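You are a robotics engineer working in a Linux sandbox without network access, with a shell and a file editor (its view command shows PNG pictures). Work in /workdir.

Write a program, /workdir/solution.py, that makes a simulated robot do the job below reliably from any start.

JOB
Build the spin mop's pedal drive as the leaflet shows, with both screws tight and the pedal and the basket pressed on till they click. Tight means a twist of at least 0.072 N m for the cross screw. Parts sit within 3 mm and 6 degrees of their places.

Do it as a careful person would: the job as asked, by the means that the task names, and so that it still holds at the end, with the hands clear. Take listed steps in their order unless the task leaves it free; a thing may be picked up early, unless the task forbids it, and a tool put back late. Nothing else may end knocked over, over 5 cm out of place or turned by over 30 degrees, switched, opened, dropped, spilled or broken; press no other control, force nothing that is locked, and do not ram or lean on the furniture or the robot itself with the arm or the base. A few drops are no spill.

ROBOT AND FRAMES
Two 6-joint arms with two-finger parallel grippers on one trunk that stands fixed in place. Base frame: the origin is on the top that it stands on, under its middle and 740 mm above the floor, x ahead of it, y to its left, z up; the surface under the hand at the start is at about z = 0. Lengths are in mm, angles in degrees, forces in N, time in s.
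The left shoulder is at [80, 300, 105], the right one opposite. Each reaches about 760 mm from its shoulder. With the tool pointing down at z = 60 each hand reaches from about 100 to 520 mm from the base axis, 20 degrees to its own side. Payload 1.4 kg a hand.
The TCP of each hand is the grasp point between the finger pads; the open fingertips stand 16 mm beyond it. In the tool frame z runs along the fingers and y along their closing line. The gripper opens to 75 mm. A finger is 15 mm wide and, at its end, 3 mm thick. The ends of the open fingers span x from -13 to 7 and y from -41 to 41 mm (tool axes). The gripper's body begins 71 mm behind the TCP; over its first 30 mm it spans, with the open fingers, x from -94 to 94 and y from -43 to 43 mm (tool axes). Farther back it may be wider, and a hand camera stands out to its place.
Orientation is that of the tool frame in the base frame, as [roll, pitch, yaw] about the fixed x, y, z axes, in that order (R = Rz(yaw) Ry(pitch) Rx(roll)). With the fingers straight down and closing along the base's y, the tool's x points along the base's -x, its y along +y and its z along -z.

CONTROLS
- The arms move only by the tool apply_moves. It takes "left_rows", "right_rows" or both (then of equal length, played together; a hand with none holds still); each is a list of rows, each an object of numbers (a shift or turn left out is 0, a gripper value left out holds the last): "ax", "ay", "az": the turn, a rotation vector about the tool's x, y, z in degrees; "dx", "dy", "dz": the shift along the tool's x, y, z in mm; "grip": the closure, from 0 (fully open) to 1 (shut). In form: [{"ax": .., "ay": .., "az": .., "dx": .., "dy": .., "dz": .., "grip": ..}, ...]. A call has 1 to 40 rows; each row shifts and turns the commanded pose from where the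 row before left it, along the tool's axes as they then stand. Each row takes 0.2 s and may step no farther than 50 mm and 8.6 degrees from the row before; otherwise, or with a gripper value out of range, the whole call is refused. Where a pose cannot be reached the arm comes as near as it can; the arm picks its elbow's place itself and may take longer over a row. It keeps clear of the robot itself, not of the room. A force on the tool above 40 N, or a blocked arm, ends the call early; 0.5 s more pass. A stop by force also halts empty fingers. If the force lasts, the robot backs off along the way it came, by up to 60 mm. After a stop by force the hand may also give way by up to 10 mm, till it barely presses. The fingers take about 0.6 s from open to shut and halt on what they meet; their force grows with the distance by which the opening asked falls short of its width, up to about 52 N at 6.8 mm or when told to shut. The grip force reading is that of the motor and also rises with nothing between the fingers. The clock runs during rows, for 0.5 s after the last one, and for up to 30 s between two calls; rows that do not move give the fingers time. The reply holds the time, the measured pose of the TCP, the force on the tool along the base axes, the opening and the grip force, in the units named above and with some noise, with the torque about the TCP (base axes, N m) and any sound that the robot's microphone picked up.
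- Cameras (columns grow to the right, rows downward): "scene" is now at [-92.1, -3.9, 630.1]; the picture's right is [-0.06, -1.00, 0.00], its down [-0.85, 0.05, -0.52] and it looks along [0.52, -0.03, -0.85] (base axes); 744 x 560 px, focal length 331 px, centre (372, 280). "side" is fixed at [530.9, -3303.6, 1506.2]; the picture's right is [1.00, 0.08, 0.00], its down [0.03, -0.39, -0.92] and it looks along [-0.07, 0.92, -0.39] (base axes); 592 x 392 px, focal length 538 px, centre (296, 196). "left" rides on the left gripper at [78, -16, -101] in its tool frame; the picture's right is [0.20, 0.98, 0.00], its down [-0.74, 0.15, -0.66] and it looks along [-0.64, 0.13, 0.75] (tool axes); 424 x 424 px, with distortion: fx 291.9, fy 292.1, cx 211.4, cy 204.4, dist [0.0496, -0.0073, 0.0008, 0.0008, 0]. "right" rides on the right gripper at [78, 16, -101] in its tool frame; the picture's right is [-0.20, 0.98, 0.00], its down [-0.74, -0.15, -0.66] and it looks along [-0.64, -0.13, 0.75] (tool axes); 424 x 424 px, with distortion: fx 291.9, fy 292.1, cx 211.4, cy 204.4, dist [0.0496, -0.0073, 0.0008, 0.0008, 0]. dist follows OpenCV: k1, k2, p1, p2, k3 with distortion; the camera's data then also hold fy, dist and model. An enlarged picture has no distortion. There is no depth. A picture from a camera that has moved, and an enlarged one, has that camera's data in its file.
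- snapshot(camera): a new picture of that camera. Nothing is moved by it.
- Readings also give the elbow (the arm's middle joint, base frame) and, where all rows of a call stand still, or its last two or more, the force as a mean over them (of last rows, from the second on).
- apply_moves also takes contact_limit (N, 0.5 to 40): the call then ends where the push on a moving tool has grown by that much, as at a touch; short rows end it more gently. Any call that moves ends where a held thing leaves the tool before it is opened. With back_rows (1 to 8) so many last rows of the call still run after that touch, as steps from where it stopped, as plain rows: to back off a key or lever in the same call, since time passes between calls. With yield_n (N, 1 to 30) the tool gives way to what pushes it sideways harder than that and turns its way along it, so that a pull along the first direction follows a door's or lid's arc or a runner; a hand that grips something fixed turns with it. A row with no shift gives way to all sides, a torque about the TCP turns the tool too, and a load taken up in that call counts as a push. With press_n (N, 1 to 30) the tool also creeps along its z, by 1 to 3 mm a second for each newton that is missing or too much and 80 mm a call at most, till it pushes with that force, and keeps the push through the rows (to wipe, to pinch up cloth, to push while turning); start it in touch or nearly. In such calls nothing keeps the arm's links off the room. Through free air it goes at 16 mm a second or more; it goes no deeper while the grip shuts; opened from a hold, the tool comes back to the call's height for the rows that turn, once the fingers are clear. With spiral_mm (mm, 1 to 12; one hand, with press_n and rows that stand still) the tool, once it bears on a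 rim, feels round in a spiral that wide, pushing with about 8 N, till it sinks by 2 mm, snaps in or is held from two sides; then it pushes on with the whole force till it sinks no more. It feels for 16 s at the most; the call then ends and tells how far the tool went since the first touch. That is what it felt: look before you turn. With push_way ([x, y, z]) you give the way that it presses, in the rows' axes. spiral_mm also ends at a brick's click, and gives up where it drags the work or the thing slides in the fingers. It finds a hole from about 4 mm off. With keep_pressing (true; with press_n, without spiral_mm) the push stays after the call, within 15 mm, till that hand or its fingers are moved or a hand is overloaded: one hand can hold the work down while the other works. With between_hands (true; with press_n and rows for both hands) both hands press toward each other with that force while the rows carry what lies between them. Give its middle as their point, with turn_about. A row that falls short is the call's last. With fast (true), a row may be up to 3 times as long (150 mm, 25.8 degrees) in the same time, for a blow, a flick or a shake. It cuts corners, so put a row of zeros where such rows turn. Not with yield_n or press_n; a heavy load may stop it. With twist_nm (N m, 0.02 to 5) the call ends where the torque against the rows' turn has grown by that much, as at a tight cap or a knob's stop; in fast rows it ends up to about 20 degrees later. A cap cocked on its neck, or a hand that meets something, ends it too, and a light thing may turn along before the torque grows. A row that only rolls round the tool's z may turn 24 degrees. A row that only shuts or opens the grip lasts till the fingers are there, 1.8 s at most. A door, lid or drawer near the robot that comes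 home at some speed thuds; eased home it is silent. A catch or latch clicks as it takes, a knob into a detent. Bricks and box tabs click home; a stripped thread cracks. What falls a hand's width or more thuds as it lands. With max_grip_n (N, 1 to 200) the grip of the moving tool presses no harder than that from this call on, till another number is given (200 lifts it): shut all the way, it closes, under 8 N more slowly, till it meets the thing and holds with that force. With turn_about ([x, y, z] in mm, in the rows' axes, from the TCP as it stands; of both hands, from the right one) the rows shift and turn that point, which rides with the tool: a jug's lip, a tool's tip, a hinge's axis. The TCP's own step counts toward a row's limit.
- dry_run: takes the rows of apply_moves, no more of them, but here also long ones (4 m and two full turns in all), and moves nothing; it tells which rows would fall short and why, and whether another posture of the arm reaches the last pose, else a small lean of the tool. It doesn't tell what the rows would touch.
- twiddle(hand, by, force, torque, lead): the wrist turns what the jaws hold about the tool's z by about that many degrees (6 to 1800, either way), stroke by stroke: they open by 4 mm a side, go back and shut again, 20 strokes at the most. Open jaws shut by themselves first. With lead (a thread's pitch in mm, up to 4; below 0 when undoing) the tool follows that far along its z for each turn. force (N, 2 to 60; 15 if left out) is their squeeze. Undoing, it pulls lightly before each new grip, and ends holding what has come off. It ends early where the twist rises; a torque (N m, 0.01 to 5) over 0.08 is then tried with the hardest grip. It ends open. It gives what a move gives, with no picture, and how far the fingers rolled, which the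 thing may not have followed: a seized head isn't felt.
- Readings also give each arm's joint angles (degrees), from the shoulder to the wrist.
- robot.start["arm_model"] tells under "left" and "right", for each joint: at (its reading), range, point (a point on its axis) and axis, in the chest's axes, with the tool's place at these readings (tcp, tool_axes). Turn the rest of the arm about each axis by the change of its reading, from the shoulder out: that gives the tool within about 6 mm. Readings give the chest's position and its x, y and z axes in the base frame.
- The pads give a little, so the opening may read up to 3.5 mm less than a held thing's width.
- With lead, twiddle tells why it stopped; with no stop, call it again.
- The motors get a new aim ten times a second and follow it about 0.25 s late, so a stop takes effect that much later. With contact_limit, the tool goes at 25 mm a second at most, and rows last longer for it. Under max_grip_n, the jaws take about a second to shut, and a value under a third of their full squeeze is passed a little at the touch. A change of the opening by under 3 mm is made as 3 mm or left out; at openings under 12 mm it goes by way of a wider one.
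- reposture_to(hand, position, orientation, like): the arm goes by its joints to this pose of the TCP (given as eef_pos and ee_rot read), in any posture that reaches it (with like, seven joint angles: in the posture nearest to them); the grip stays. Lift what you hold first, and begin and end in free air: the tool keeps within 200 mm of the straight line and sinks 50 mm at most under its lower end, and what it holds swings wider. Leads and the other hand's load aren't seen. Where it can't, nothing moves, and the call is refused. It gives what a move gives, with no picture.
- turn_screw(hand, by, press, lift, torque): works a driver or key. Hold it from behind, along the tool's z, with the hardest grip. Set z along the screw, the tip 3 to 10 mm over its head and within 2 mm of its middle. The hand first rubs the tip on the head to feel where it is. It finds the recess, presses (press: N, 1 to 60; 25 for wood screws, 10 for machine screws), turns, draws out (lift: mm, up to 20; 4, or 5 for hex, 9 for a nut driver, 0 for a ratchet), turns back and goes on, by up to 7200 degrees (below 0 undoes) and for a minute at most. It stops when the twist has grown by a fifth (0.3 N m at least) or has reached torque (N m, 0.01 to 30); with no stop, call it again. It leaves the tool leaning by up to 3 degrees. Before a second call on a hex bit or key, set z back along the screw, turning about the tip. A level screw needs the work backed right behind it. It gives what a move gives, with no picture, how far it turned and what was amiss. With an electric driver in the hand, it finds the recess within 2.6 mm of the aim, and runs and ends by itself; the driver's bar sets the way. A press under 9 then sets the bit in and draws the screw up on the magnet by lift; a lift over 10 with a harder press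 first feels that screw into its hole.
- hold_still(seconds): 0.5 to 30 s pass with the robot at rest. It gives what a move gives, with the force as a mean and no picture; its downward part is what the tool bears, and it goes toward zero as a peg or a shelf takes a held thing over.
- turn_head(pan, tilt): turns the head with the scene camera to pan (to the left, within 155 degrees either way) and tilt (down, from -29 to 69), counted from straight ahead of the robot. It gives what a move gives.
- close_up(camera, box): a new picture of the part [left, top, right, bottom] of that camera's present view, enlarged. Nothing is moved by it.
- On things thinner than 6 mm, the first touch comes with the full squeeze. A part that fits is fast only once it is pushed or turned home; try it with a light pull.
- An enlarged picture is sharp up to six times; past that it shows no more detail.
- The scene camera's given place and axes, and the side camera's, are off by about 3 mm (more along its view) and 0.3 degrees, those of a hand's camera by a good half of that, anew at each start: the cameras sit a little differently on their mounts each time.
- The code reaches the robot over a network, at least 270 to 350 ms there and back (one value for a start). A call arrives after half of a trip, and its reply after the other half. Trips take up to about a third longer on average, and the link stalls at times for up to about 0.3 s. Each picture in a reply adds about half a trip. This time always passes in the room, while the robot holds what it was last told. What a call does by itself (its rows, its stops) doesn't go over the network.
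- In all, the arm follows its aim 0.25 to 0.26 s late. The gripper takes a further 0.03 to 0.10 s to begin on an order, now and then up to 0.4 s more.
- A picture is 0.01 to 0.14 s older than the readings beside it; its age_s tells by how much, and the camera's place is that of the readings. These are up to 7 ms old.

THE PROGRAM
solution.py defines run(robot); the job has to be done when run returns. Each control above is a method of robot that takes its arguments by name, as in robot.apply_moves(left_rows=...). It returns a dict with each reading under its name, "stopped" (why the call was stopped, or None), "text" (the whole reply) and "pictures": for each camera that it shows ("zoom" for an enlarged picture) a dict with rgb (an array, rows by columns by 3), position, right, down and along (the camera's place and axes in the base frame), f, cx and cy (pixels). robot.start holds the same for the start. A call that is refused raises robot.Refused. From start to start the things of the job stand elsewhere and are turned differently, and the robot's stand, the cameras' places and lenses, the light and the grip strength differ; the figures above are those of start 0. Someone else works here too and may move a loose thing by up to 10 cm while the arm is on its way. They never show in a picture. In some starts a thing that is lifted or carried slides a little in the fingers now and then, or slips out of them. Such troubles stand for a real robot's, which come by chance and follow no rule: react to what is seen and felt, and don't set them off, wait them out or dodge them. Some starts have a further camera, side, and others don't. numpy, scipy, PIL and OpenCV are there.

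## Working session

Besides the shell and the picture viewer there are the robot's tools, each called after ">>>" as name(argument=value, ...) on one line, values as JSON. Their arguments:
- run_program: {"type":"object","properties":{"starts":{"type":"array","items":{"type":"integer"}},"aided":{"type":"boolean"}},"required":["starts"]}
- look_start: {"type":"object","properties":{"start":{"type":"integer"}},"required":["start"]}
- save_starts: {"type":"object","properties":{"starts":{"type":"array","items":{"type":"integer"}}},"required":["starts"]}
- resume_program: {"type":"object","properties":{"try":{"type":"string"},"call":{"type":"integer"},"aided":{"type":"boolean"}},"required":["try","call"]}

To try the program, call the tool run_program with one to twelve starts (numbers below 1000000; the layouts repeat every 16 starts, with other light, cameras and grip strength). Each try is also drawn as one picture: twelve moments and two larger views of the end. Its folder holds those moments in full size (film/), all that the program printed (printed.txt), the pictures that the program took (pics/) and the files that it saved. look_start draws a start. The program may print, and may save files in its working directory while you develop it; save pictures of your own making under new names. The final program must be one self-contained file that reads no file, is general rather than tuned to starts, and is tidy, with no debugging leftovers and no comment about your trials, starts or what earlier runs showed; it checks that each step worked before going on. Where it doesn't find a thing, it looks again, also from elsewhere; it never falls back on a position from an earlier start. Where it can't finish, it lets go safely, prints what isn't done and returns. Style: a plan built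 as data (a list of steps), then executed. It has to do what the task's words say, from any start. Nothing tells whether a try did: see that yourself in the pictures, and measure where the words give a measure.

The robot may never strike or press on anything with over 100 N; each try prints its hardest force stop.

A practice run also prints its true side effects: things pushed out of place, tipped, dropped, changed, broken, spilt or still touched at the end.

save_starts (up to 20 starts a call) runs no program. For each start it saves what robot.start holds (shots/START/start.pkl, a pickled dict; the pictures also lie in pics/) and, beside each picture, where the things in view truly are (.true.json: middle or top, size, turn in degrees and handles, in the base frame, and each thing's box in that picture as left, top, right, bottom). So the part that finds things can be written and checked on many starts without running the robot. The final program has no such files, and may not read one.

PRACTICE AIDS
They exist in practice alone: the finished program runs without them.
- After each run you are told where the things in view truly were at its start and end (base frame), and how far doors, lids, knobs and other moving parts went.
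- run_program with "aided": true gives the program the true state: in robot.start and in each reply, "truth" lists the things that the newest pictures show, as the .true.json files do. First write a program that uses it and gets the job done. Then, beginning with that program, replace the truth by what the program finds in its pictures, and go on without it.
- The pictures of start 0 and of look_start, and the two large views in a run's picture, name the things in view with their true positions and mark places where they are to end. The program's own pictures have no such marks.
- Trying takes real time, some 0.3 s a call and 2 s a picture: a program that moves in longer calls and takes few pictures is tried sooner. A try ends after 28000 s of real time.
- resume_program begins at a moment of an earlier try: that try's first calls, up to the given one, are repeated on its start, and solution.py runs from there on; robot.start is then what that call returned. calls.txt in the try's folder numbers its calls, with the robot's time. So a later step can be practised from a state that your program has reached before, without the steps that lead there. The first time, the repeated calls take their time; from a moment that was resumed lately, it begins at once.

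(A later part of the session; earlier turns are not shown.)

```bash
cd /workdir && cat src/d_parts.py src/e_see.py
```

```text
# ---------------------------------------------------------------- the things of the job
# Each has its origin in the middle of its underside, the spring in its very middle. The housing's tongue points along -y.

FLOOR, WALL_TOP, CHANNEL_X, AXLE_Y = 4.0, 12.0, -49.85, 2.05
PINS = {"white gear": -31.13, "yellow gear": 16.86, "spindle": 59.9}
POSTS = [(-74.25, 34.1), (-74.25, -34.1)]
COVER_TOP, PEG, SQUARE_PHASE = 25.1, (-0.25, -42.0), radians(15)
SCREW_SHANK, SCREW_LENGTH = 14.0, 18.0
CARD = shift(y=-94) @ spin(radians(-27), 0)


def housing_shape():
    solids = [box(-86, 86, -47, 47, 0, FLOOR), box(-61.85, -37.9, -105.2, -47, 0, FLOOR)]
    solids += [box(*outline, FLOOR, WALL_TOP) for outline in (
        (-86, 86, 44.6, 47), (83.55, 86, -47, 44.6), (-86, -83.55, -47, 44.6), (-83.55, -61.85, -47, -44.6),
        (-37.9, 83.55, -47, -44.6))]
    solids += [box(*outline, FLOOR, 9) for outline in (
        (-61.85, -59.35, -105.2, 44.6), (-40.35, -37.9, -105.2, -20.4), (-59.35, -40.35, -105.2, -102.7),
        (-45.65, -43.05, 20.4, 44.6))]
    solids += [cone(x, y, 6, 6, FLOOR, 35.1) for x, y in POSTS]
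    for x, top in zip(PINS.values(), (31.5, 31.5, 26.5)):
        solids += [cone(x, AXLE_Y, 2.72, 2.72, FLOOR, top - 1.5), cone(x, AXLE_Y, 2.72, 1.5, top - 1.5, top)]
    return Shape(solids, "teal", 1.5, [edge for x, y in POSTS for edge in hole(x, y, 35.1, 2.5)])


def cover_shape():
    boss = PINS["spindle"], AXLE_Y
    solids = [box(-86, 86, -47, 47, 0, COVER_TOP), box(-25.65, 13.35, -5.5, 9.5, COVER_TOP, 35.2),
              cone(*boss, 14, 14, COVER_TOP, 37, 40)]
    return Shape(solids, "teal", 1.5, hole(*boss, 37, 7.1, 32) + [edge for x, y in POSTS for edge in hole(x, y, COVER_TOP, 2.87)])


def bar_shape():
    outline, peg = tooth(2.41, 8.1, (1.9, 1.95, 0.55)), shift(*PEG)
    solids = [box(-8.5, 2.41, -57, 57, 0, 9.55), box(2.41, 8.23, -57, -0.57, 0, 9.55),
              box(-3.95, 3.95, -3.95, 3.95, 9.55, 16.5, frame=peg), Solid(square(3.95), square(3.2), 16.5, 18.3, frame=peg)]
    return Shape(solids + [Solid(outline, outline, 0, 8.9, frame=shift(y=10.25 + 7.85 * k)) for k in range(6)], "black", 1.2)


def spring_shape():
    t = np.linspace(-3.5, 3.5, 113)
    along = np.interp(t, [-3.5, -2.85, 2.85, 3.5], [-13.8, -13.13, 13.13, 13.8])
    return Shape([], None, 0.7, wire(np.c_[5.1 * sin(2 * pi * t), along, 5.1 * cos(2 * pi * t)], 0.75))


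def rest_shape():
    return Shape([box(-16, 16, -22, 22, 0, 5.5), box(6.45, 9.75, -20.2, 20.2, 5.5, 8.7), box(-9.75, -6.45, -20.2, 20.2, 5.5, 8.7)],
                 "wood", 1.0)


def yellow_shape():
    return Shape(gear(22, 0, 10) + gear(10, 10, 21.1) + [cone(0, 0, 8.1, 8.1, 21.1, 29, 32)], "yellow", 1.0, hole(0, 0, 29, 4.25))


def white_shape():
    return Shape(gear(28, 11.9, 20) + [cone(0, 0, 8.1, 8.1, 20, 29.1, 32)], "white", 1.0, hole(0, 0, 29.1, 4.25))


def spindle_shape():
    top = spin(SQUARE_PHASE)
    return Shape(gear(12, 0, 9.9) + [
        cone(0, 0, 6.39, 6.39, 9.9, 46, 32), cone(0, 0, 6.39, 4.6, 46, 47, 32), box(-4.19, 4.19, -4.19, 4.19, 47, 62.5, frame=top),
        Solid(square(4.19), square(2.8), 62.5, 63.9, frame=top)], "red", 1.0)


def pedal_shape():
    inner, outer = bevelled(23.6, 14.5, 0.9), bevelled(25, 15.9, 1.5)
    ribs = [box(-21, 21, y - 1.27, y + 1.27, 13.8, 16) for y in 6.04 * (np.arange(4) - 1.5)]
    return Shape([Solid(inner, outer, 9.2, 10.6), Solid(outer, outer, 10.6, 12.4), Solid(outer, inner, 12.4, 13.8)] + ribs, "blue", 1.0)


def basket_shape():
    slope = np.tan(pi / 40)
    low, high = (np.array([[r - 2.4, (2.4 - r) * slope], [r, -r * slope], [r, r * slope], [r - 2.4, (r - 2.4) * slope]]) for r in (46.4, 61.9))
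    wall = [Solid(low, high, 0, 62, edged=False, frame=spin(k * pi / 20)) for k in range(40)]
    rim = cone(0, 0, 46.4, 61.9, 0, 62, 60).edges + hole(0, 0, 62, 59.5, 60)
    return Shape(wall + [cone(0, 0, 46.4, 46.4, 0, 3, 40, edged=False), box(-7.7, 7.7, -7.7, 7.7, 3, 22.4)], "white", 2.0, rim)


def screw_shape():
    return Shape([cone(0, 0, 1.45, 2.45, 0, 0.8, 16), cone(0, 0, 2.45, 2.45, 0.8, SCREW_SHANK, 16),
                  cone(0, 0, 4.36, 4.36, SCREW_SHANK, 17.05, 20), cone(0, 0, 4.36, 3.4, 17.05, SCREW_LENGTH, 20)], None, 0.5)


def leaflet_shape():
    return Shape([box(-210, 210, 0, 1, 0, 297, frame=CARD)], None, 4.0)


def slab(x0, x1, y0, y1, top, bottom=0):
    return box(x0, x1, y0, y1, bottom, top, edged=False)


def post(r, top, x=0, y=0, bottom=0):
    return cone(x, y, 1.04 * r, 1.04 * r, bottom, top, 8, edged=False)


@dataclass
class Grasp:
    """Where a thing is pinched, how low the fingertips may go (both in its own frame), its width there, the
    turns (degrees) of the closing line from its y, the tilts about that line, the leans about its y, and the force."""
    centre: tuple
    floor: float
    width: float
    yaws: tuple
    tilts: tuple = (0, 8, -8, 16, -16, 24, -24, 32, -32)
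    leans: tuple = (0,)
    force: float = 30

    @cached_property
    def poses(self):
        """The tool's poses in the thing's frame."""
        lean, yaw, tilt = radians(list(product(self.leans, self.yaws, self.tilts))).T
        R = turn(1, lean) @ turn(2, yaw) @ turn(1, tilt) @ DOWN
        drop = 5 * np.abs(R[:, 2, 0]) + (self.width / 2 + 3) * np.abs(R[:, 2, 1])
        depth = (self.centre[2] - self.floor - drop) / -R[:, 2, 2]
        return pose(R, self.centre) @ shift(-PAD_X, 0, depth - TIP)


@dataclass
class Kind:
    """A thing's shape, the turn after which it looks the same, the rough solids that the hands keep clear of,
    how it is grasped and how it lies on the table."""
    shape: Shape
    period: float
    blocks: list
    grasp: Grasp = None
    lie: np.ndarray = field(default_factory=lambda: np.eye(4))


TIP, PAD_X = 16.0, 1.0
ANY_WAY, EITHER_WAY = tuple(range(0, 360, 15)), (0, 180)


def kinds():
    housing, cover, rest = housing_shape(), cover_shape(), rest_shape()
    return {
        "housing": Kind(housing, 2 * pi, housing.solids[:11] + [post(6, 35.1, *at) for at in POSTS]
                        + [post(2.7, 31.5, x, AXLE_Y) for x in PINS.values()]),
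        "cover": Kind(cover, 2 * pi, cover.solids[:2] + [post(14, 37, PINS["spindle"], AXLE_Y)], Grasp((-4, 2, 30.5), 26.3, 15, EITHER_WAY)),
        "basket": Kind(basket_shape(), pi / 2, [cone(0, 0, 50, 65, 0, 62, 8, edged=False)],
                       Grasp((0, 0, 18), 12, 15.4, (0, 90, 180, 270), (-8, -14, -20, -26), force=52)),
        "white gear": Kind(white_shape(), pi / 14, [post(37.4, 20), post(8.1, 29)], Grasp((0, 0, 25), 21.2, 16.2, ANY_WAY)),
        "yellow gear": Kind(yellow_shape(), pi, [post(29.9, 10), post(14.9, 21.1), post(8.1, 29)], Grasp((0, 0, 25.5), 22.1, 16.2, ANY_WAY)),
        "spindle": Kind(spindle_shape(), pi / 2, [post(17.3, 10), post(6.4, 64)], Grasp((0, 0, 39), 31, 12.8, ANY_WAY)),
        "bar": Kind(bar_shape(), 2 * pi, [slab(-8.5, 8.2, -57, 57, 9.6), post(5, 18.3, *PEG)], Grasp((-0.13, -15, 6.5), 3.2, 16.7, (90, 270))),
        "pedal": Kind(pedal_shape(), pi, [slab(-25, 25, -16, 16, 16)], Grasp((0, 0, 11.5), 4, 31.8, EITHER_WAY, force=52)),
        "rest": Kind(rest, pi, rest.solids),
        "spring": Kind(spring_shape(), pi, [slab(-6, 6, -14.5, 14.5, 6, -6)],
                       Grasp((0, 0, 0), -2.6, 11.7, (90, 270), (0, 8, -8, 16, -16, 24, -24), force=15), shift(z=5.85)),
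        "screw": Kind(screw_shape(), 2 * pi, [post(4.4, SCREW_LENGTH)], None, shift(z=3.3) @ spin(radians(80), 1) @ shift(z=-9)),
        "leaflet": Kind(leaflet_shape(), 2 * pi, [Solid(rect(-215, 215, -99, 97), rect(-215, 215, 38, 97), 0, 270, edged=False),
                                                  slab(-2000, 2000, 105, 500, 2000)]),
    }
# ---------------------------------------------------------------- pictures

def tint(colour, rgb):
    """How much white-balanced pixels (the table is 1, 1, 1) look like the colour, from 0 to 1."""
    r, g, b = rgb[..., 0], rgb[..., 1], rgb[..., 2]
    level = (r + g + b) / 3 + 0.05
    pale = np.clip((0.5 - (rgb.max(-1) - rgb.min(-1)) / level) / 0.2, 0, 1)
    if colour == "teal":
        value = (np.minimum(g, b + 0.1 * level) - r - 1.5 * np.maximum(0, b - g - 0.12 * level)) / level / 0.55
    elif colour == "yellow":
        value = (np.minimum(r, g / 0.8) - b) / level / 0.9 * np.clip((g / (r + 0.01) - 0.66) / 0.08, 0, 1)
    elif colour == "wood":
        value = (r - b) / level / 0.55 * np.clip((g / (r + 0.01) - 0.48) / 0.08, 0, 1)
    elif colour == "red":
        value = (r - 1.35 * np.maximum(g, b)) / level / 0.7
    elif colour == "blue":
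        value = (b - np.maximum(r, 1.15 * g)) / level / 0.45
    elif colour == "black":
        value = (0.85 - level) / 0.4 * pale
    else:
        value = (level - 0.85) / 0.6 * pale
    return np.clip(value, 0, 1)


def sample(image, pixels):
    """Bilinear values of the image at a grid of pixels."""
    grid = pixels.astype(np.float32)
    return cv2.remap(image, grid[..., 0], grid[..., 1], cv2.INTER_LINEAR, borderMode=cv2.BORDER_REPLICATE)


def blurred(image, sigma):
    return cv2.GaussianBlur(image, (0, 0), sigma)


def slopes(image):
    return [cv2.Sobel(image, cv2.CV_32F, 1 - k, k, scale=1 / 8) for k in (0, 1)]


class View:
    """An undistorted picture with its lens; 'pose' is the best guess of where the camera stood."""

    def __init__(self, picture, where, white=None, covers=(), camera=None):
        self.raw, self.camera = picture["rgb"], camera
        self.f, self.centre = float(picture["f"]), np.array([picture["cx"], picture["cy"]]) - 0.5
        self.size = np.array(self.raw.shape[1::-1])
        self.pose, self.covers = where, covers
        self.white = self.table_colour() if white is None else white
        self.rgb = self.raw.astype(np.float32) / self.white.astype(np.float32)
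        self.tints, self.levels = {}, {}

    def table_colour(self):
        """The commonest grey that is not dark."""
        pixels = cv2.blur(self.raw, (5, 5))[::4, ::4].reshape(-1, 3).astype(float)
        grey = pixels[(np.ptp(pixels, axis=1) < 0.22 * pixels.mean(1)) & (pixels.mean(1) > 75)]
        return np.median(grey, axis=0) if len(grey) > 50 else np.full(3, 135.0)

    @cached_property
    def grain(self):
        """The slope that mere noise gives."""
        return float(np.median(norm(np.dstack(slopes(blurred(self.rgb, 0.9)))[::3, ::3], axis=2)))

    @cached_property
    def free(self):
        """The pixels that none of the covering outlines (the robot's own body) takes."""
        mask = np.ones(self.raw.shape[:2], np.uint8)
        for points in self.covers:
            ahead = points[points[:, 2] > 10]
            if len(ahead) > 2:
                cv2.fillConvexPoly(mask, cv2.convexHull(self.pixel(ahead).clip(-2e4, 2e4).round().astype(np.int32)), 0)
        return mask

    @cached_property
    def speckle(self):
        """Small grey marks on grey ground, as bare metal makes them."""
        smooth = blurred(self.rgb, 0.7)
        ground = cv2.medianBlur(self.raw, 31) / self.white.astype(np.float32)
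        grey = (np.ptp(smooth, axis=2) < 0.3 * smooth.mean(2) + 0.03) & (np.ptp(ground, axis=2) < 0.25 * ground.mean(2))
        return np.clip(np.abs(smooth.mean(2) / (ground.mean(2) + 0.02) - 1) / 0.25 - 0.15, 0, 1) * grey

    @cached_property
    def strange(self):
        """The pixels that show neither the bare table nor a shadow on it."""
        smooth = blurred(self.rgb, 1.2)
        level = smooth.mean(2)
        return cv2.morphologyEx(((np.ptp(smooth, axis=2) > 0.22 * level) | (level < 0.42)).astype(np.uint8), cv2.MORPH_OPEN, np.ones((3, 3)))

    def tinted(self, colour):
        if colour not in self.tints:
            self.tints[colour] = tint(colour, blurred(self.rgb, 0.7))
        return self.tints[colour]

    def features(self, colour, scale):
        """At a reduced scale: the edges' direction (as a doubled angle) and the slope of the tint."""
        if (colour, scale) not in self.levels:
            small = cv2.resize(self.rgb, None, fx=scale, fy=scale, interpolation=cv2.INTER_AREA)
            gx, gy = slopes(blurred(small, 0.6))
            strength = (gx * gx + gy * gy).sum(2)
            layers = [layer.sum(2) / (strength + 0.04 ** 2) for layer in (gx * gx - gy * gy, 2 * gx * gy)]
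            layers += [-3 * g for g in slopes(tint(colour, small))] if colour else [0 * strength] * 2
            free = cv2.resize(self.free, small.shape[1::-1], interpolation=cv2.INTER_NEAREST)
            self.levels[colour, scale] = blurred(np.dstack(layers) * free[..., None], 0.7)
        return self.levels[colour, scale]

    def pixel(self, local):
        return self.centre + self.f * local[..., :2] / np.maximum(local[..., 2:], 1.0)

    def project(self, points):
        return self.pixel(carry(inv(self.pose), points))

    def rays(self, pixels):
        offsets = (np.asarray(pixels, float) - self.centre) / self.f
        return np.concatenate([offsets, np.ones_like(offsets[..., :1])], -1) @ self.pose[:3, :3].T

    def on_level(self, pixels, z):
        ways = self.rays(pixels)
        return self.pose[:3, 3] + ways * ((z - self.pose[2, 3]) / np.minimum(ways[..., 2:], -1e-3))

    def shows(self, pixels, margin=3):
        column, row = np.moveaxis(pixels.round().clip(0, self.size - 1).astype(int), -1, 0)
        return ((pixels > margin) & (pixels < self.size - 1 - margin)).all(-1) & (self.free[row, column] > 0)


class Edges:
    """The edge points of a shape at the pose T that a view shows, given other things that may hide them."""

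    def __init__(self, view, shape, T, others=(), most=500):
        self.view, self.shape = view, shape
        points, tangents, n1, n2, kind = shape.marks
        eye = carry(inv(T), view.pose[:3, 3])
        ways = unit(eye - points)
        f1, f2 = (n1 * ways).sum(1), (n2 * ways).sum(1)
        contour = np.where(kind == WIRE, True, (f1 * f2 < 0) & (kind != OPENING))
        use = contour | np.where(kind == OPENING, f2 > 0.2, (f1 > 0) & (f2 > 0) & (kind == SHARP))
        use &= np.abs((tangents * ways).sum(1)) < 0.97
        pick = np.flatnonzero(use)
        pick = pick[np.linspace(0, len(pick) - 1, min(len(pick), 3 * most)).astype(int)]
        points, tangents, n1, n2, kind, ways, contour = (x[pick] for x in (points, tangents, n1, n2, kind, ways, contour))
        outward = unit(np.cross(tangents, ways))
        outward *= np.sign(np.where(kind == WIRE, n1[:, 2], (outward * (n1 + n2)).sum(1)) + 1e-9)[:, None]
        points = points + outward * np.abs(n1[:, 2:]) * (kind == WIRE)[:, None]
        lifted = points + 0.12 * outward * contour[:, None] + 0.3 * ways
        shown = ~shape.hides(lifted, ways)
        whole = shown.sum()
        shown &= view.shows(view.project(carry(T, points)))
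        for other, place in others:
            into = inv(place) @ T
            shown[shown] = ~other.hides(carry(into, lifted[shown]), ways[shown] @ into[:3, :3].T)
        self.share = shown.sum() / max(whole, 1)
        keep = np.flatnonzero(shown)
        keep = keep[np.linspace(0, len(keep) - 1, min(len(keep), most)).astype(int)]
        self.index = pick[keep]
        self.points, self.tangents, self.outward = points[keep], tangents[keep], outward[keep]
        gap = 0.2 + 2.5 * norm(eye - shape.centre) / view.f
        self.outline = contour[keep] & ~shape.hides(self.points + gap * self.outward + 60 * ways[keep], -ways[keep])

    def drawn(self, local):
        """Pixels and outward normals of the points, with the shape at this pose in the camera's frame."""
        at = self.view.pixel(carry(local, self.points))
        along = self.view.pixel(carry(local, self.points + 0.1 * self.tangents)) - at
        normal = unit(along[:, ::-1] * [1, -1])
        out = self.view.pixel(carry(local, self.points + 0.1 * self.outward)) - at
        return at, normal * np.sign((normal * out).sum(1) + 1e-12)[:, None]

    def search(self, local, reach):
        """Looks along each point's normal for the picture's edge: its pixel, the normal and a weight."""
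        at, normal = self.drawn(local)
        steps = np.arange(-np.ceil(reach) - 4, np.ceil(reach) + 4.1, 0.5)
        line = at[:, None] + normal[:, None] * steps[:, None]
        side = (normal[:, ::-1] * [1, -1])[:, None]
        colours = sum(sample(self.view.rgb, line + k * side) for k in (-1, 0, 1)) / 3
        slope = norm(gaussian_filter1d(colours, 1.6, axis=1, order=1), axis=2) * 2
        score = slope / (slope + 0.12)
        if self.shape.colour:
            own = sample(self.view.tinted(self.shape.colour), line)
            inner, outer = np.roll(own, 5, 1), np.roll(own, -5, 1)
            change = np.clip(inner - outer, 0, 1)
            score *= np.where(self.outline[:, None], 0.15 + 0.85 * change, 0.1 + 0.4 * np.maximum(inner, outer))
        peak = (slope >= np.roll(slope, 1, 1)) & (slope > np.roll(slope, -1, 1)) & (np.abs(steps) <= reach)
        best = np.argmax(score * peak * np.exp(-0.5 * (steps / (0.7 * reach)) ** 2), axis=1).clip(1, len(steps) - 2)
        rows = np.arange(len(at))
        left, mid, right = slope[rows, best - 1], slope[rows, best], slope[rows, best + 1]
        offset = steps[best] + 0.25 * np.clip((right - left) / np.maximum(2 * mid - left - right, 1e-6), -2, 2)
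        found = at + normal * offset[:, None]
        clear = peak[rows, best] & (mid > max(0.012, 2.2 * min(self.view.grain, 0.015))) & self.view.shows(found, 2)
        return found, normal, score[rows, best] * clear

    def terms(self, local, found, normal, weight, spread):
        """Normal equations for a twist of the shape in its own frame, and the points' misses in pixels."""
        p = carry(local, self.points)
        miss = ((found - self.view.pixel(p)) * normal).sum(1)
        pull = np.c_[normal, -(normal * p[:, :2]).sum(1) / p[:, 2]] * (self.view.f / p[:, 2:]) @ local[:3, :3]
        J = np.c_[pull, np.cross(self.points, pull)]
        w = weight * np.clip(1 - (miss / spread) ** 2, 0, 1) ** 2
        return (J.T * w) @ J, J.T @ (w * miss), miss


@dataclass
class Fit:
    """A shape fitted to a picture: its pose, the share of its outline and of all its edges that the picture
    bears out, the share of them that is in sight, and the information on the pose."""
    view: View
    pose: np.ndarray
    outline: float = 0.0
    edges: float = 0.0
    share: float = 0.0
    information: np.ndarray = field(default_factory=lambda: np.zeros((6, 6)))

    def __post_init__(self):
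        self.local = inv(self.view.pose) @ self.pose
        self.merit = (self.outline + self.edges) / 2


def fit(view, shape, start, spread, reach, others=()):
    """Refines a pose on the edges. 'spread' is the start's doubt along and about the base's axes;
    'reach' is how far, in mm, the edges are sought at first."""
    into = adjoint(pose(start[:3, :3], -start[:3, :3] @ shape.centre))
    stiffness = into.T @ np.diag(1 / spread ** 2) @ into
    T = start
    for stage, share in enumerate((1, 0.7, 0.45, 0.25, 0.12, 0, 0)):
        if stage in (0, 2, 5):
            edges = Edges(view, shape, T, others)
            if len(edges.points) < 12:
                return Fit(view, start)
        local = inv(view.pose) @ T
        pixels = max(2.5, min(45, share * reach * view.f / max(carry(local, shape.centre)[2], 50)))
        found, normal, weight = edges.search(local, pixels)
        trust = min(1, 150 / len(weight)) / (0.15 * pixels) ** 2
        for narrow in (1.6, 1.0, 0.7):
            H, push, miss = edges.terms(inv(view.pose) @ T, found, normal, weight * trust, narrow * pixels)
            T = T @ from_twist(np.linalg.solve(H + stiffness, push - stiffness @ to_twist(inv(start) @ T)))
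    borne = (np.abs(miss) < 1.3) & (weight > 0.03)
    outline = (borne & (weight > 0.05))[edges.outline].mean() if edges.outline.sum() > 12 else borne.mean()
    return Fit(view, T, outline, borne.mean(), edges.share, H)


def sweep(view, shape, T, reach, others=(), level=True):
    """Slides the shape's edges over the picture by up to 'reach' mm. Gives the best score and the pose there,
    at the same height or, if not 'level', at the same distance."""
    edges = Edges(view, shape, T, others, 250)
    if len(edges.points) < 12:
        return 0.0, T
    local = inv(view.pose) @ T
    middle = carry(local, shape.centre)
    scale = 2 ** (np.round(2 * np.log2(min(1, max(middle[2], 50) / (view.f * shape.grain * 0.8)))) / 2)
    at, normal = edges.drawn(local)
    at = ((at + 0.5) * scale - 0.5).round().astype(int)
    low, span = at.min(0), int(reach * view.f / max(middle[2], 50) * scale) + 1
    template = np.zeros((*(at.max(0) - low + 1)[::-1], 4), np.float32)
    nx, ny = normal.T
    np.add.at(template, tuple((at - low).T[::-1]), np.c_[nx * nx - ny * ny, 2 * nx * ny, normal * edges.outline[:, None]])
    window = cv2.warpAffine(view.features(shape.colour, scale), np.float32([[1, 0, span - low[0]], [0, 1, span - low[1]]]),
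                            (template.shape[1] + 2 * span, template.shape[0] + 2 * span), flags=cv2.INTER_NEAREST)
    _, score, _, best = cv2.minMaxLoc(cv2.matchTemplate(window, template, cv2.TM_CCORR) / len(at))
    pixel, centre = view.pixel(middle) + (np.array(best) - span) / scale, carry(T, shape.centre)
    there = view.on_level(pixel, centre[2]) if level else view.pose[:3, 3] + view.rays(pixel) * middle[2]
    return score, pose(at=there - centre) @ T


def locate(view, shape, starts, reach, spread, others=(), level=True, tries=3):
    """The best fit of a shape from several start poses, each of which may be off by 'reach' mm."""
    swept = sorted((sweep(view, shape, T, reach, others, level) for T in starts), key=lambda s: -s[0])
    if reach > 15:
        near = carry(swept[0][1], shape.centre)
        swept = [sweep(view, shape, pose(at=near - carry(T, shape.centre)) @ T, 0.3 * shape.radius + 3, others, level) for T in starts]
        swept.sort(key=lambda s: -s[0])
    fits = [fit(view, shape, T, spread, 1.5 * shape.grain + 0.03 * shape.radius, others) for _, T in swept[:tries]]
    return max(fits, key=lambda f: f.merit)
```

```bash
cd /workdir && cat src/f_body.py src/g_model.py src/h_arm.py
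```

```text
# ---------------------------------------------------------------- the robot's body

FINGER = np.array([[14.9, -3.5, 3.0], [-14.1, -35.5, 7.7], [-61.0, -80.0, 28.0]])  # tool z, x of the slanted edge, thickness
STRAIGHT_EDGE = 6.5
FOLDED = radians([0, -35, 25, -25, 0, 0])
MAST = [Solid(rect(-25, 25, -25, 25), rect(-190, -140, -25, 25), 0, 560, edged=False), slab(-50, 42, -45, 45, 25)]
ARM_BASE = [post(48, 110), slab(-42, 42, -104, 104, 6)]


def fingers(width, sections=2):
    """The fingers' shape in the tool's frame."""
    solids = []
    for side, k in product((1, -1), range(sections)):
        outer, inner = (rect(far, STRAIGHT_EDGE, *sorted([side * width / 2, side * (width / 2 + thick)])) for _, far, thick in FINGER[k:k + 2])
        solids.append(Solid(inner, outer, FINGER[k + 1, 0], FINGER[k, 0]))
    return Shape(solids, "black", 0.6)


def gripper_balls(hand, width):
    """Balls that fill the gripper, in the tool's frame: x, y, z, radius and the room that each should have."""
    balls = []
    for z in (14.4, 11, 7, 2, -4, -11, -20, -32, -46):
        far, r = np.interp(-z, -FINGER[:, 0], FINGER[:, 1]), np.interp(-z, -FINGER[:, 0], FINGER[:, 2]) / 2
        xs = np.linspace(far + r, STRAIGHT_EDGE - r, 2 + int((STRAIGHT_EDGE - far - 2 * r) / (2.2 * r + 2)))
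        balls += [(x, side * (width / 2 + r), z, r, 1.5 + r / 2) for x in xs for side in (1, -1)]
    balls += [(x, y, -85, 17, 8) for x in (-78, -52, -26, -2) for y in (-36, -12, 12, 36)]
    balls += [(-44, 0, -125, 38, 12), (-44, 0, -165, 42, 15), (78, -16 * SIDES[hand], -101, 20, 8)]
    return np.array(balls + [(x, -10 * SIDES[hand], -120, 14, 8) for x in (20, 50)])


def arm_balls(frames):
    """Balls that fill an arm from its shoulder to its wrist, for the frames that 'chain' gives."""
    steps = np.linspace(0, 1, 6)[:, None]
    links = steps * LINKS[2], FOREARM - (1 - steps) * [205, 0, 0], [[55, 0, -30], [55, 0, -80]]
    centres = np.concatenate([carry(frame, points) for frame, points in zip(frames[1:4], links)], -2)
    return centres, np.array([50, 40, 36, 36, 42, 55, 48, 38, 34, 34, 38, 46, 42, 42.0])


def arm_outlines(frames, hand, width):
    """Clouds of points whose hulls cover what the arm hides in a picture."""
    star = unit(np.array([v for v in product((-1, 0, 1), repeat=3) if any(v)], float))
    centres, radii = arm_balls(frames)
    balls = gripper_balls(hand, width)
    centres, radii = np.r_[centres, carry(frames[-1], balls[:, :3])], np.r_[radii, balls[:, 3]] + 10
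    last = len(centres) - 1
    groups = [[k, k + 1] for k in range(11)] + [range(14, last - 4), [11, 12, 13, last - 4, last - 3], [last - 2, last - 1, last]]
    clouds = [(centres[group, None] + radii[group, None, None] * star).reshape(-1, 3) for group in map(list, groups)]
    return clouds + [carry(foot_of(hand), solid.corners) for solid in ARM_BASE]


class Obstacles:
    """What a hand keeps clear of: the table, convex solids, the balls of the other arm and clutter of unknown shape."""

    def __init__(self, placed, balls, clutter):
        planes = [np.resize(np.c_[s.normals, -s.offsets], (10, 4)) @ inv(T) for solids, T in placed for s in solids]
        self.planes, self.balls, self.clutter = np.array(planes, np.float32), balls, clutter

    def room(self, points, radii):
        """The free distance around each ball."""
        spots = points.reshape(-1, 3).astype(np.float32)
        low, high = spots.min(0), spots.max(0)
        least = (self.planes[..., :3] * np.where(self.planes[..., :3] > 0, low, high)).sum(2) + self.planes[..., 3]
        free = np.minimum(spots[:, 2], self.clutter.distance(spots))
        for planes in self.planes[least.max(1) < 80]:
            free = np.minimum(free, (planes[:, :3] @ spots.T + planes[:, 3:]).max(0))
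        for centre, radius in zip(*self.balls):
            if norm(centre - centre.clip(low, high)) < radius + 80:
                free = np.minimum(free, norm(spots - centre, axis=1) - radius)
        return free.reshape(points.shape[:-1]) - radii


class Clutter:
    """A map of the places where something other than bare table or a known thing was seen."""
    CELL, CORNER, SIZE, HEIGHT = 4.0, np.array([-200.0, -900.0]), (300, 450), 33.0

    def __init__(self):
        self.taken = np.zeros(self.SIZE, bool)
        self.apart = np.full(self.SIZE, 1e3, np.float32)
        self.cells = np.dstack([np.dstack(np.indices(self.SIZE)) * self.CELL + self.CORNER, np.full(self.SIZE, 10.0)])

    def update(self, view, strange, known):
        pixels = view.project(self.cells)
        seen = view.shows(pixels) & (sample(known, pixels) == 0)
        self.taken = np.where(seen, sample(strange, pixels) > 0, self.taken)
        self.apart = cv2.distanceTransform((~self.taken).astype(np.uint8), cv2.DIST_L2, 5).clip(0, 250) * self.CELL

    def distance(self, points):
        i, j = ((points[:, :2] - self.CORNER) / self.CELL).round().clip(0, np.array(self.SIZE) - 1).astype(int).T
        aside, above = self.apart[i, j] - self.CELL, points[:, 2] - self.HEIGHT
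        return np.where((aside > 0) & (above > 0), np.hypot(aside, above), np.maximum(aside, above))


# ---------------------------------------------------------------- calibration

@dataclass
class Sighting:
    """A thing's pose in a camera's frame and its covariance, with the arm's joints and the side that their play was on.
    'spot' numbers the thing's place on the table; 'lie' is its pose in that place's frame."""
    camera: str
    q: np.ndarray
    slack: np.ndarray
    local: np.ndarray
    covariance: np.ndarray
    spot: int
    lie: np.ndarray


class Calibration:
    """The errors of both arms and of the cameras, estimated together with the places of the things seen at rest."""
    OFFSETS, FOOT, MOUNT, PLAY = slice(0, 6), slice(6, 12), slice(12, 18), slice(18, 24)
    ARM_DOUBT = np.r_[radians([1.5, 3, 3, 3, 3, 3]), doubt(12, [0.5, 0.5, 0.1]), doubt(0.3, 0.2), radians([0.06] * 6)]
    ARM_GUESS = np.r_[np.zeros(18), radians([0.11, 0.02, 0.02, 0.02, 0.02, 0.02])]
    WOBBLE = doubt(0.45, 0.13)
    HOME = radians([0, 25, -13, -12, 0, 0])

    def __init__(self, start):
        self.head = picture_pose(start["pictures"]["scene"])
        self.mounts = {hand: inv(read_pose(start, hand)) @ picture_pose(start["pictures"][hand]) for hand in SIDES}
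        self.guess = np.r_[self.ARM_GUESS, self.ARM_GUESS, np.zeros(6)]
        self.doubt = np.r_[self.ARM_DOUBT, self.ARM_DOUBT, doubt([3, 3, 5], 0.3)]
        self.x, self.sightings = self.guess.copy(), []

    def errors(self, hand, x=None):
        return (self.x if x is None else x)[0 if hand == "left" else 24:][:24]

    def foot(self, hand, x=None):
        return foot_of(hand) @ from_twist(self.errors(hand, x)[self.FOOT])

    def offsets(self, hand, slack, x=None):
        errors = self.errors(hand, x)
        return errors[self.OFFSETS] + errors[self.PLAY] * slack

    def frames(self, hand, q, slack=0, x=None):
        return chain(self.foot(hand, x), q + self.offsets(hand, slack, x))

    def mount(self, hand, x=None):
        return from_twist(self.errors(hand, x)[self.MOUNT]) @ self.mounts[hand]

    def camera(self, name, q=None, slack=0, x=None):
        if name == "scene":
            return self.head @ from_twist((self.x if x is None else x)[48:54])
        return self.frames(name, q, slack, x)[-1] @ self.mount(name, x)

    def new_spot(self, T, spread):
        """Opens a place on the table near the pose T, within so many mm, and gives its number."""
        place = [T[0, 3], T[1, 3], yaw_of(T)]
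        self.x, self.guess = np.r_[self.x, place], np.r_[self.guess, place]
        self.doubt = np.r_[self.doubt, spread, spread, spread / 50]
        return (len(self.x) - 54) // 3 - 1

    def spot(self, number, x=None):
        return flat(*(self.x if x is None else x)[54:].reshape(-1, 3)[number].T)

    def add(self, sighting):
        """Takes the sighting in, and gives the thing's pose as the camera that saw it has it."""
        self.sightings.append(sighting)
        self.solve()
        resting = self.spot(sighting.spot) @ sighting.lie
        seen = self.camera(sighting.camera, sighting.q, sighting.slack) @ sighting.local
        wobble = np.diag(self.WOBBLE ** 2)
        return resting @ from_twist(wobble @ np.linalg.solve(wobble + sighting.covariance, to_twist(inv(resting) @ seen)))

    def solve(self):
        groups = []
        for name in {s.camera for s in self.sightings}:
            own = [s for s in self.sightings if s.camera == name]
            wobble = np.diag(self.WOBBLE ** 2)
            groups.append((name, *(np.array([getattr(s, key) for s in own]) for key in ("q", "slack", "local", "spot", "lie")),
                           np.linalg.inv(np.linalg.cholesky([s.covariance + wobble for s in own]))))

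        def misses(x):
            rows = [(weights @ to_twist(inv(self.spot(spots, x) @ lies) @ self.camera(name, q, slack, x) @ local)[..., None])[..., 0]
                    for name, q, slack, local, spots, lies, weights in groups]
            home = [(self.frames(hand, self.HOME, 0, x)[-1] - chain(foot_of(hand), self.HOME)[-1])[:3, 3] / 4 for hand in SIDES]
            return np.concatenate(rows + [np.concatenate(home)[None]])

        for _ in range(6):
            miss = misses(self.x)
            J = np.stack([(misses(self.x + 1e-3 * nudge) - miss) * 1e3 for nudge in np.diag(self.doubt)], -1)
            prior, step = (self.x - self.guess) / self.doubt, np.zeros(len(self.x))
            for again in range(4):
                left = miss + J @ step
                weight = 1 / (1 + (left ** 2).mean(1) / 4) if again else np.ones(len(miss))
                A, b = (J * np.sqrt(weight)[:, None, None]).reshape(-1, len(step)), (miss * np.sqrt(weight)[:, None]).ravel()
                step = -np.linalg.solve(A.T @ A + np.eye(len(step)), A.T @ b + prior)
            self.x = self.x + step * self.doubt
            if np.abs(step[:54]).max() < 0.3:
                break


# ---------------------------------------------------------------- moving an arm

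class Arm:
    """One arm. 'q' is what its joints read and 'aim' what they were last told; poses are true ones, by the calibration.
    The joints stick: each stops short by a lag, which is learnt for both directions and added to the next order."""

    def __init__(self, robot, hand, model):
        self.robot, self.hand, self.model = robot, hand, model
        self.lag = radians([[-0.22, -0.43, -0.3, -0.19, -0.37, -0.28], [0.22, 0.65, 0.35, 0.21, 0.33, 0.3]])
        self.q, self.aim, self.slack = None, None, np.zeros(6)
        self.load, self.grip, self.squeeze = None, None, None
        self.read(robot.start)

    def read(self, reply):
        q = solve_joints(foot_of(self.hand), read_pose(reply, self.hand))
        if self.q is not None:
            self.slack = np.clip(self.slack - (q - self.q) / radians(0.13), -1, 1)
        self.q, self.width, self.reply = q, reply[self.hand + "_width"], reply

    @property
    def frames(self):
        return self.model.frames(self.hand, self.q, self.slack)

    @property
    def tool(self):
        return self.frames[-1]

    @property
    def force(self):
        return np.array(self.reply[self.hand + "_contact_force"])

    def joints_for(self, T):
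        """What the joints read when the tool has gone from here to the poses T."""
        true = solve_joints(self.model.foot(self.hand), T)
        travel = true - self.q - self.model.offsets(self.hand, self.slack)
        return true - self.model.offsets(self.hand, np.clip(self.slack - travel / radians(0.03), -1, 1))

    def levers(self, point):
        """How a point that rides with the tool moves with each joint."""
        return np.array([np.cross(F[:3, axis], point - F[:3, 3]) for F, axis in zip(self.frames, AXES)]).T

    def anchor(self):
        """Tells the arm to be where it is, so that the aim is known."""
        self.aim, place = self.q, {key: self.reply[f"{self.hand}_{name}"] for key, name in (("position", "eef_pos"), ("orientation", "ee_rot"))}
        self.read(self.robot.reposture_to(hand=self.hand, **place))

    def send(self, aims, width=None, **options):
        """Plays rows through these aims of the joints. Tells whether all of them ran."""
        if self.aim is None:
            self.anchor()
        poses = chain(foot_of(self.hand), np.r_[[self.aim], aims])[-1]
        steps = to_twist(inv(poses[:-1]) @ poses[1:]) * [1, 1, 1, 180 / pi, 180 / pi, 180 / pi]
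        rows = [dict(zip(("dx", "dy", "dz", "ax", "ay", "az"), step)) for step in steps.tolist()]
        if width is not None:
            rows = [dict(row, grip=float(np.clip(1 - width / 75, 0, 1))) for row in rows]
        for first in range(0, len(rows), 40):
            self.read(self.robot.apply_moves(**{self.hand + "_rows": rows[first:first + 40]}, **options))
            if self.reply["stopped"] or any("out of reach" in key for key in self.reply):
                self.aim = None
                return False
        self.aim = aims[-1]
        return True

    def led(self, path):
        """The aims that make the joints follow a path."""
        travel = np.diff(np.r_[[self.q], path], axis=0)
        ahead = np.cumsum(travel[::-1], axis=0)[::-1]
        way = np.tanh(np.where(np.abs(travel) > radians(0.1), travel, ahead[0]) / radians(0.06))
        return path - self.lag.mean(0) + way * (self.lag[1] - self.lag[0]) / 2

    def follow(self, path, width=None, free=True):
        """Moves along a path of joint readings. In free air the lags are learnt from where it ends."""
        if leeway(path).min() < 0:
            raise Trouble(f"the {self.hand} hand cannot reach that far")
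        last = path[-1] - np.r_[[self.q], path][max(len(path) - 3, 0)]
        if not self.send(self.led(path), width):
            raise Trouble(f"the {self.hand} arm was stopped: {self.reply['stopped'] or 'out of reach'}")
        for j in np.flatnonzero((np.abs(last) > radians(0.1)) & free):
            side = int(last[j] < 0)
            self.lag[side, j] += 0.3 * np.clip(self.q[j] - self.aim[j] - self.lag[side, j], -0.008, 0.008)

    def between(self, A, B, step):
        """Poses on the straight way from A to B, at most 'step' mm apart."""
        twist = to_twist(inv(A) @ B)
        n = int(max(norm(twist[:3]), 250 * norm(twist[3:])) / step) + 1
        return np.array([A @ from_twist(twist * k / n) for k in range(1, n + 1)])

    def line(self, T, step=15, width=None, free=True):
        self.follow(self.joints_for(self.between(self.tool, T, step)), width, free)

    def settle(self, T, point, within=0.6, tries=6):
        """Brings a point of the tool to where the pose T has it, by small moves of shoulder and wrist."""
        for _ in range(tries):
            here = carry(self.tool, point)
            miss = (carry(T, point) - here) * [1, 1, abs(carry(T, point)[2] - here[2]) > 1.5 * within]
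            if norm(miss[:2]) < within and not miss[2]:
                return
            joints = [1, 3, 4] if miss[2] else [3, 4]
            step = np.zeros(6)
            step[joints] = np.linalg.solve(self.levers(here)[:len(joints), joints], miss[:len(joints)])
            self.follow(self.q + step[None])

    def set_fingers(self, width, squeeze=None):
        options = {} if squeeze in (None, self.squeeze) else {"max_grip_n": squeeze}
        self.squeeze = squeeze or self.squeeze
        if self.aim is None:
            self.anchor()
        self.send(self.aim[None], width, **options)
```

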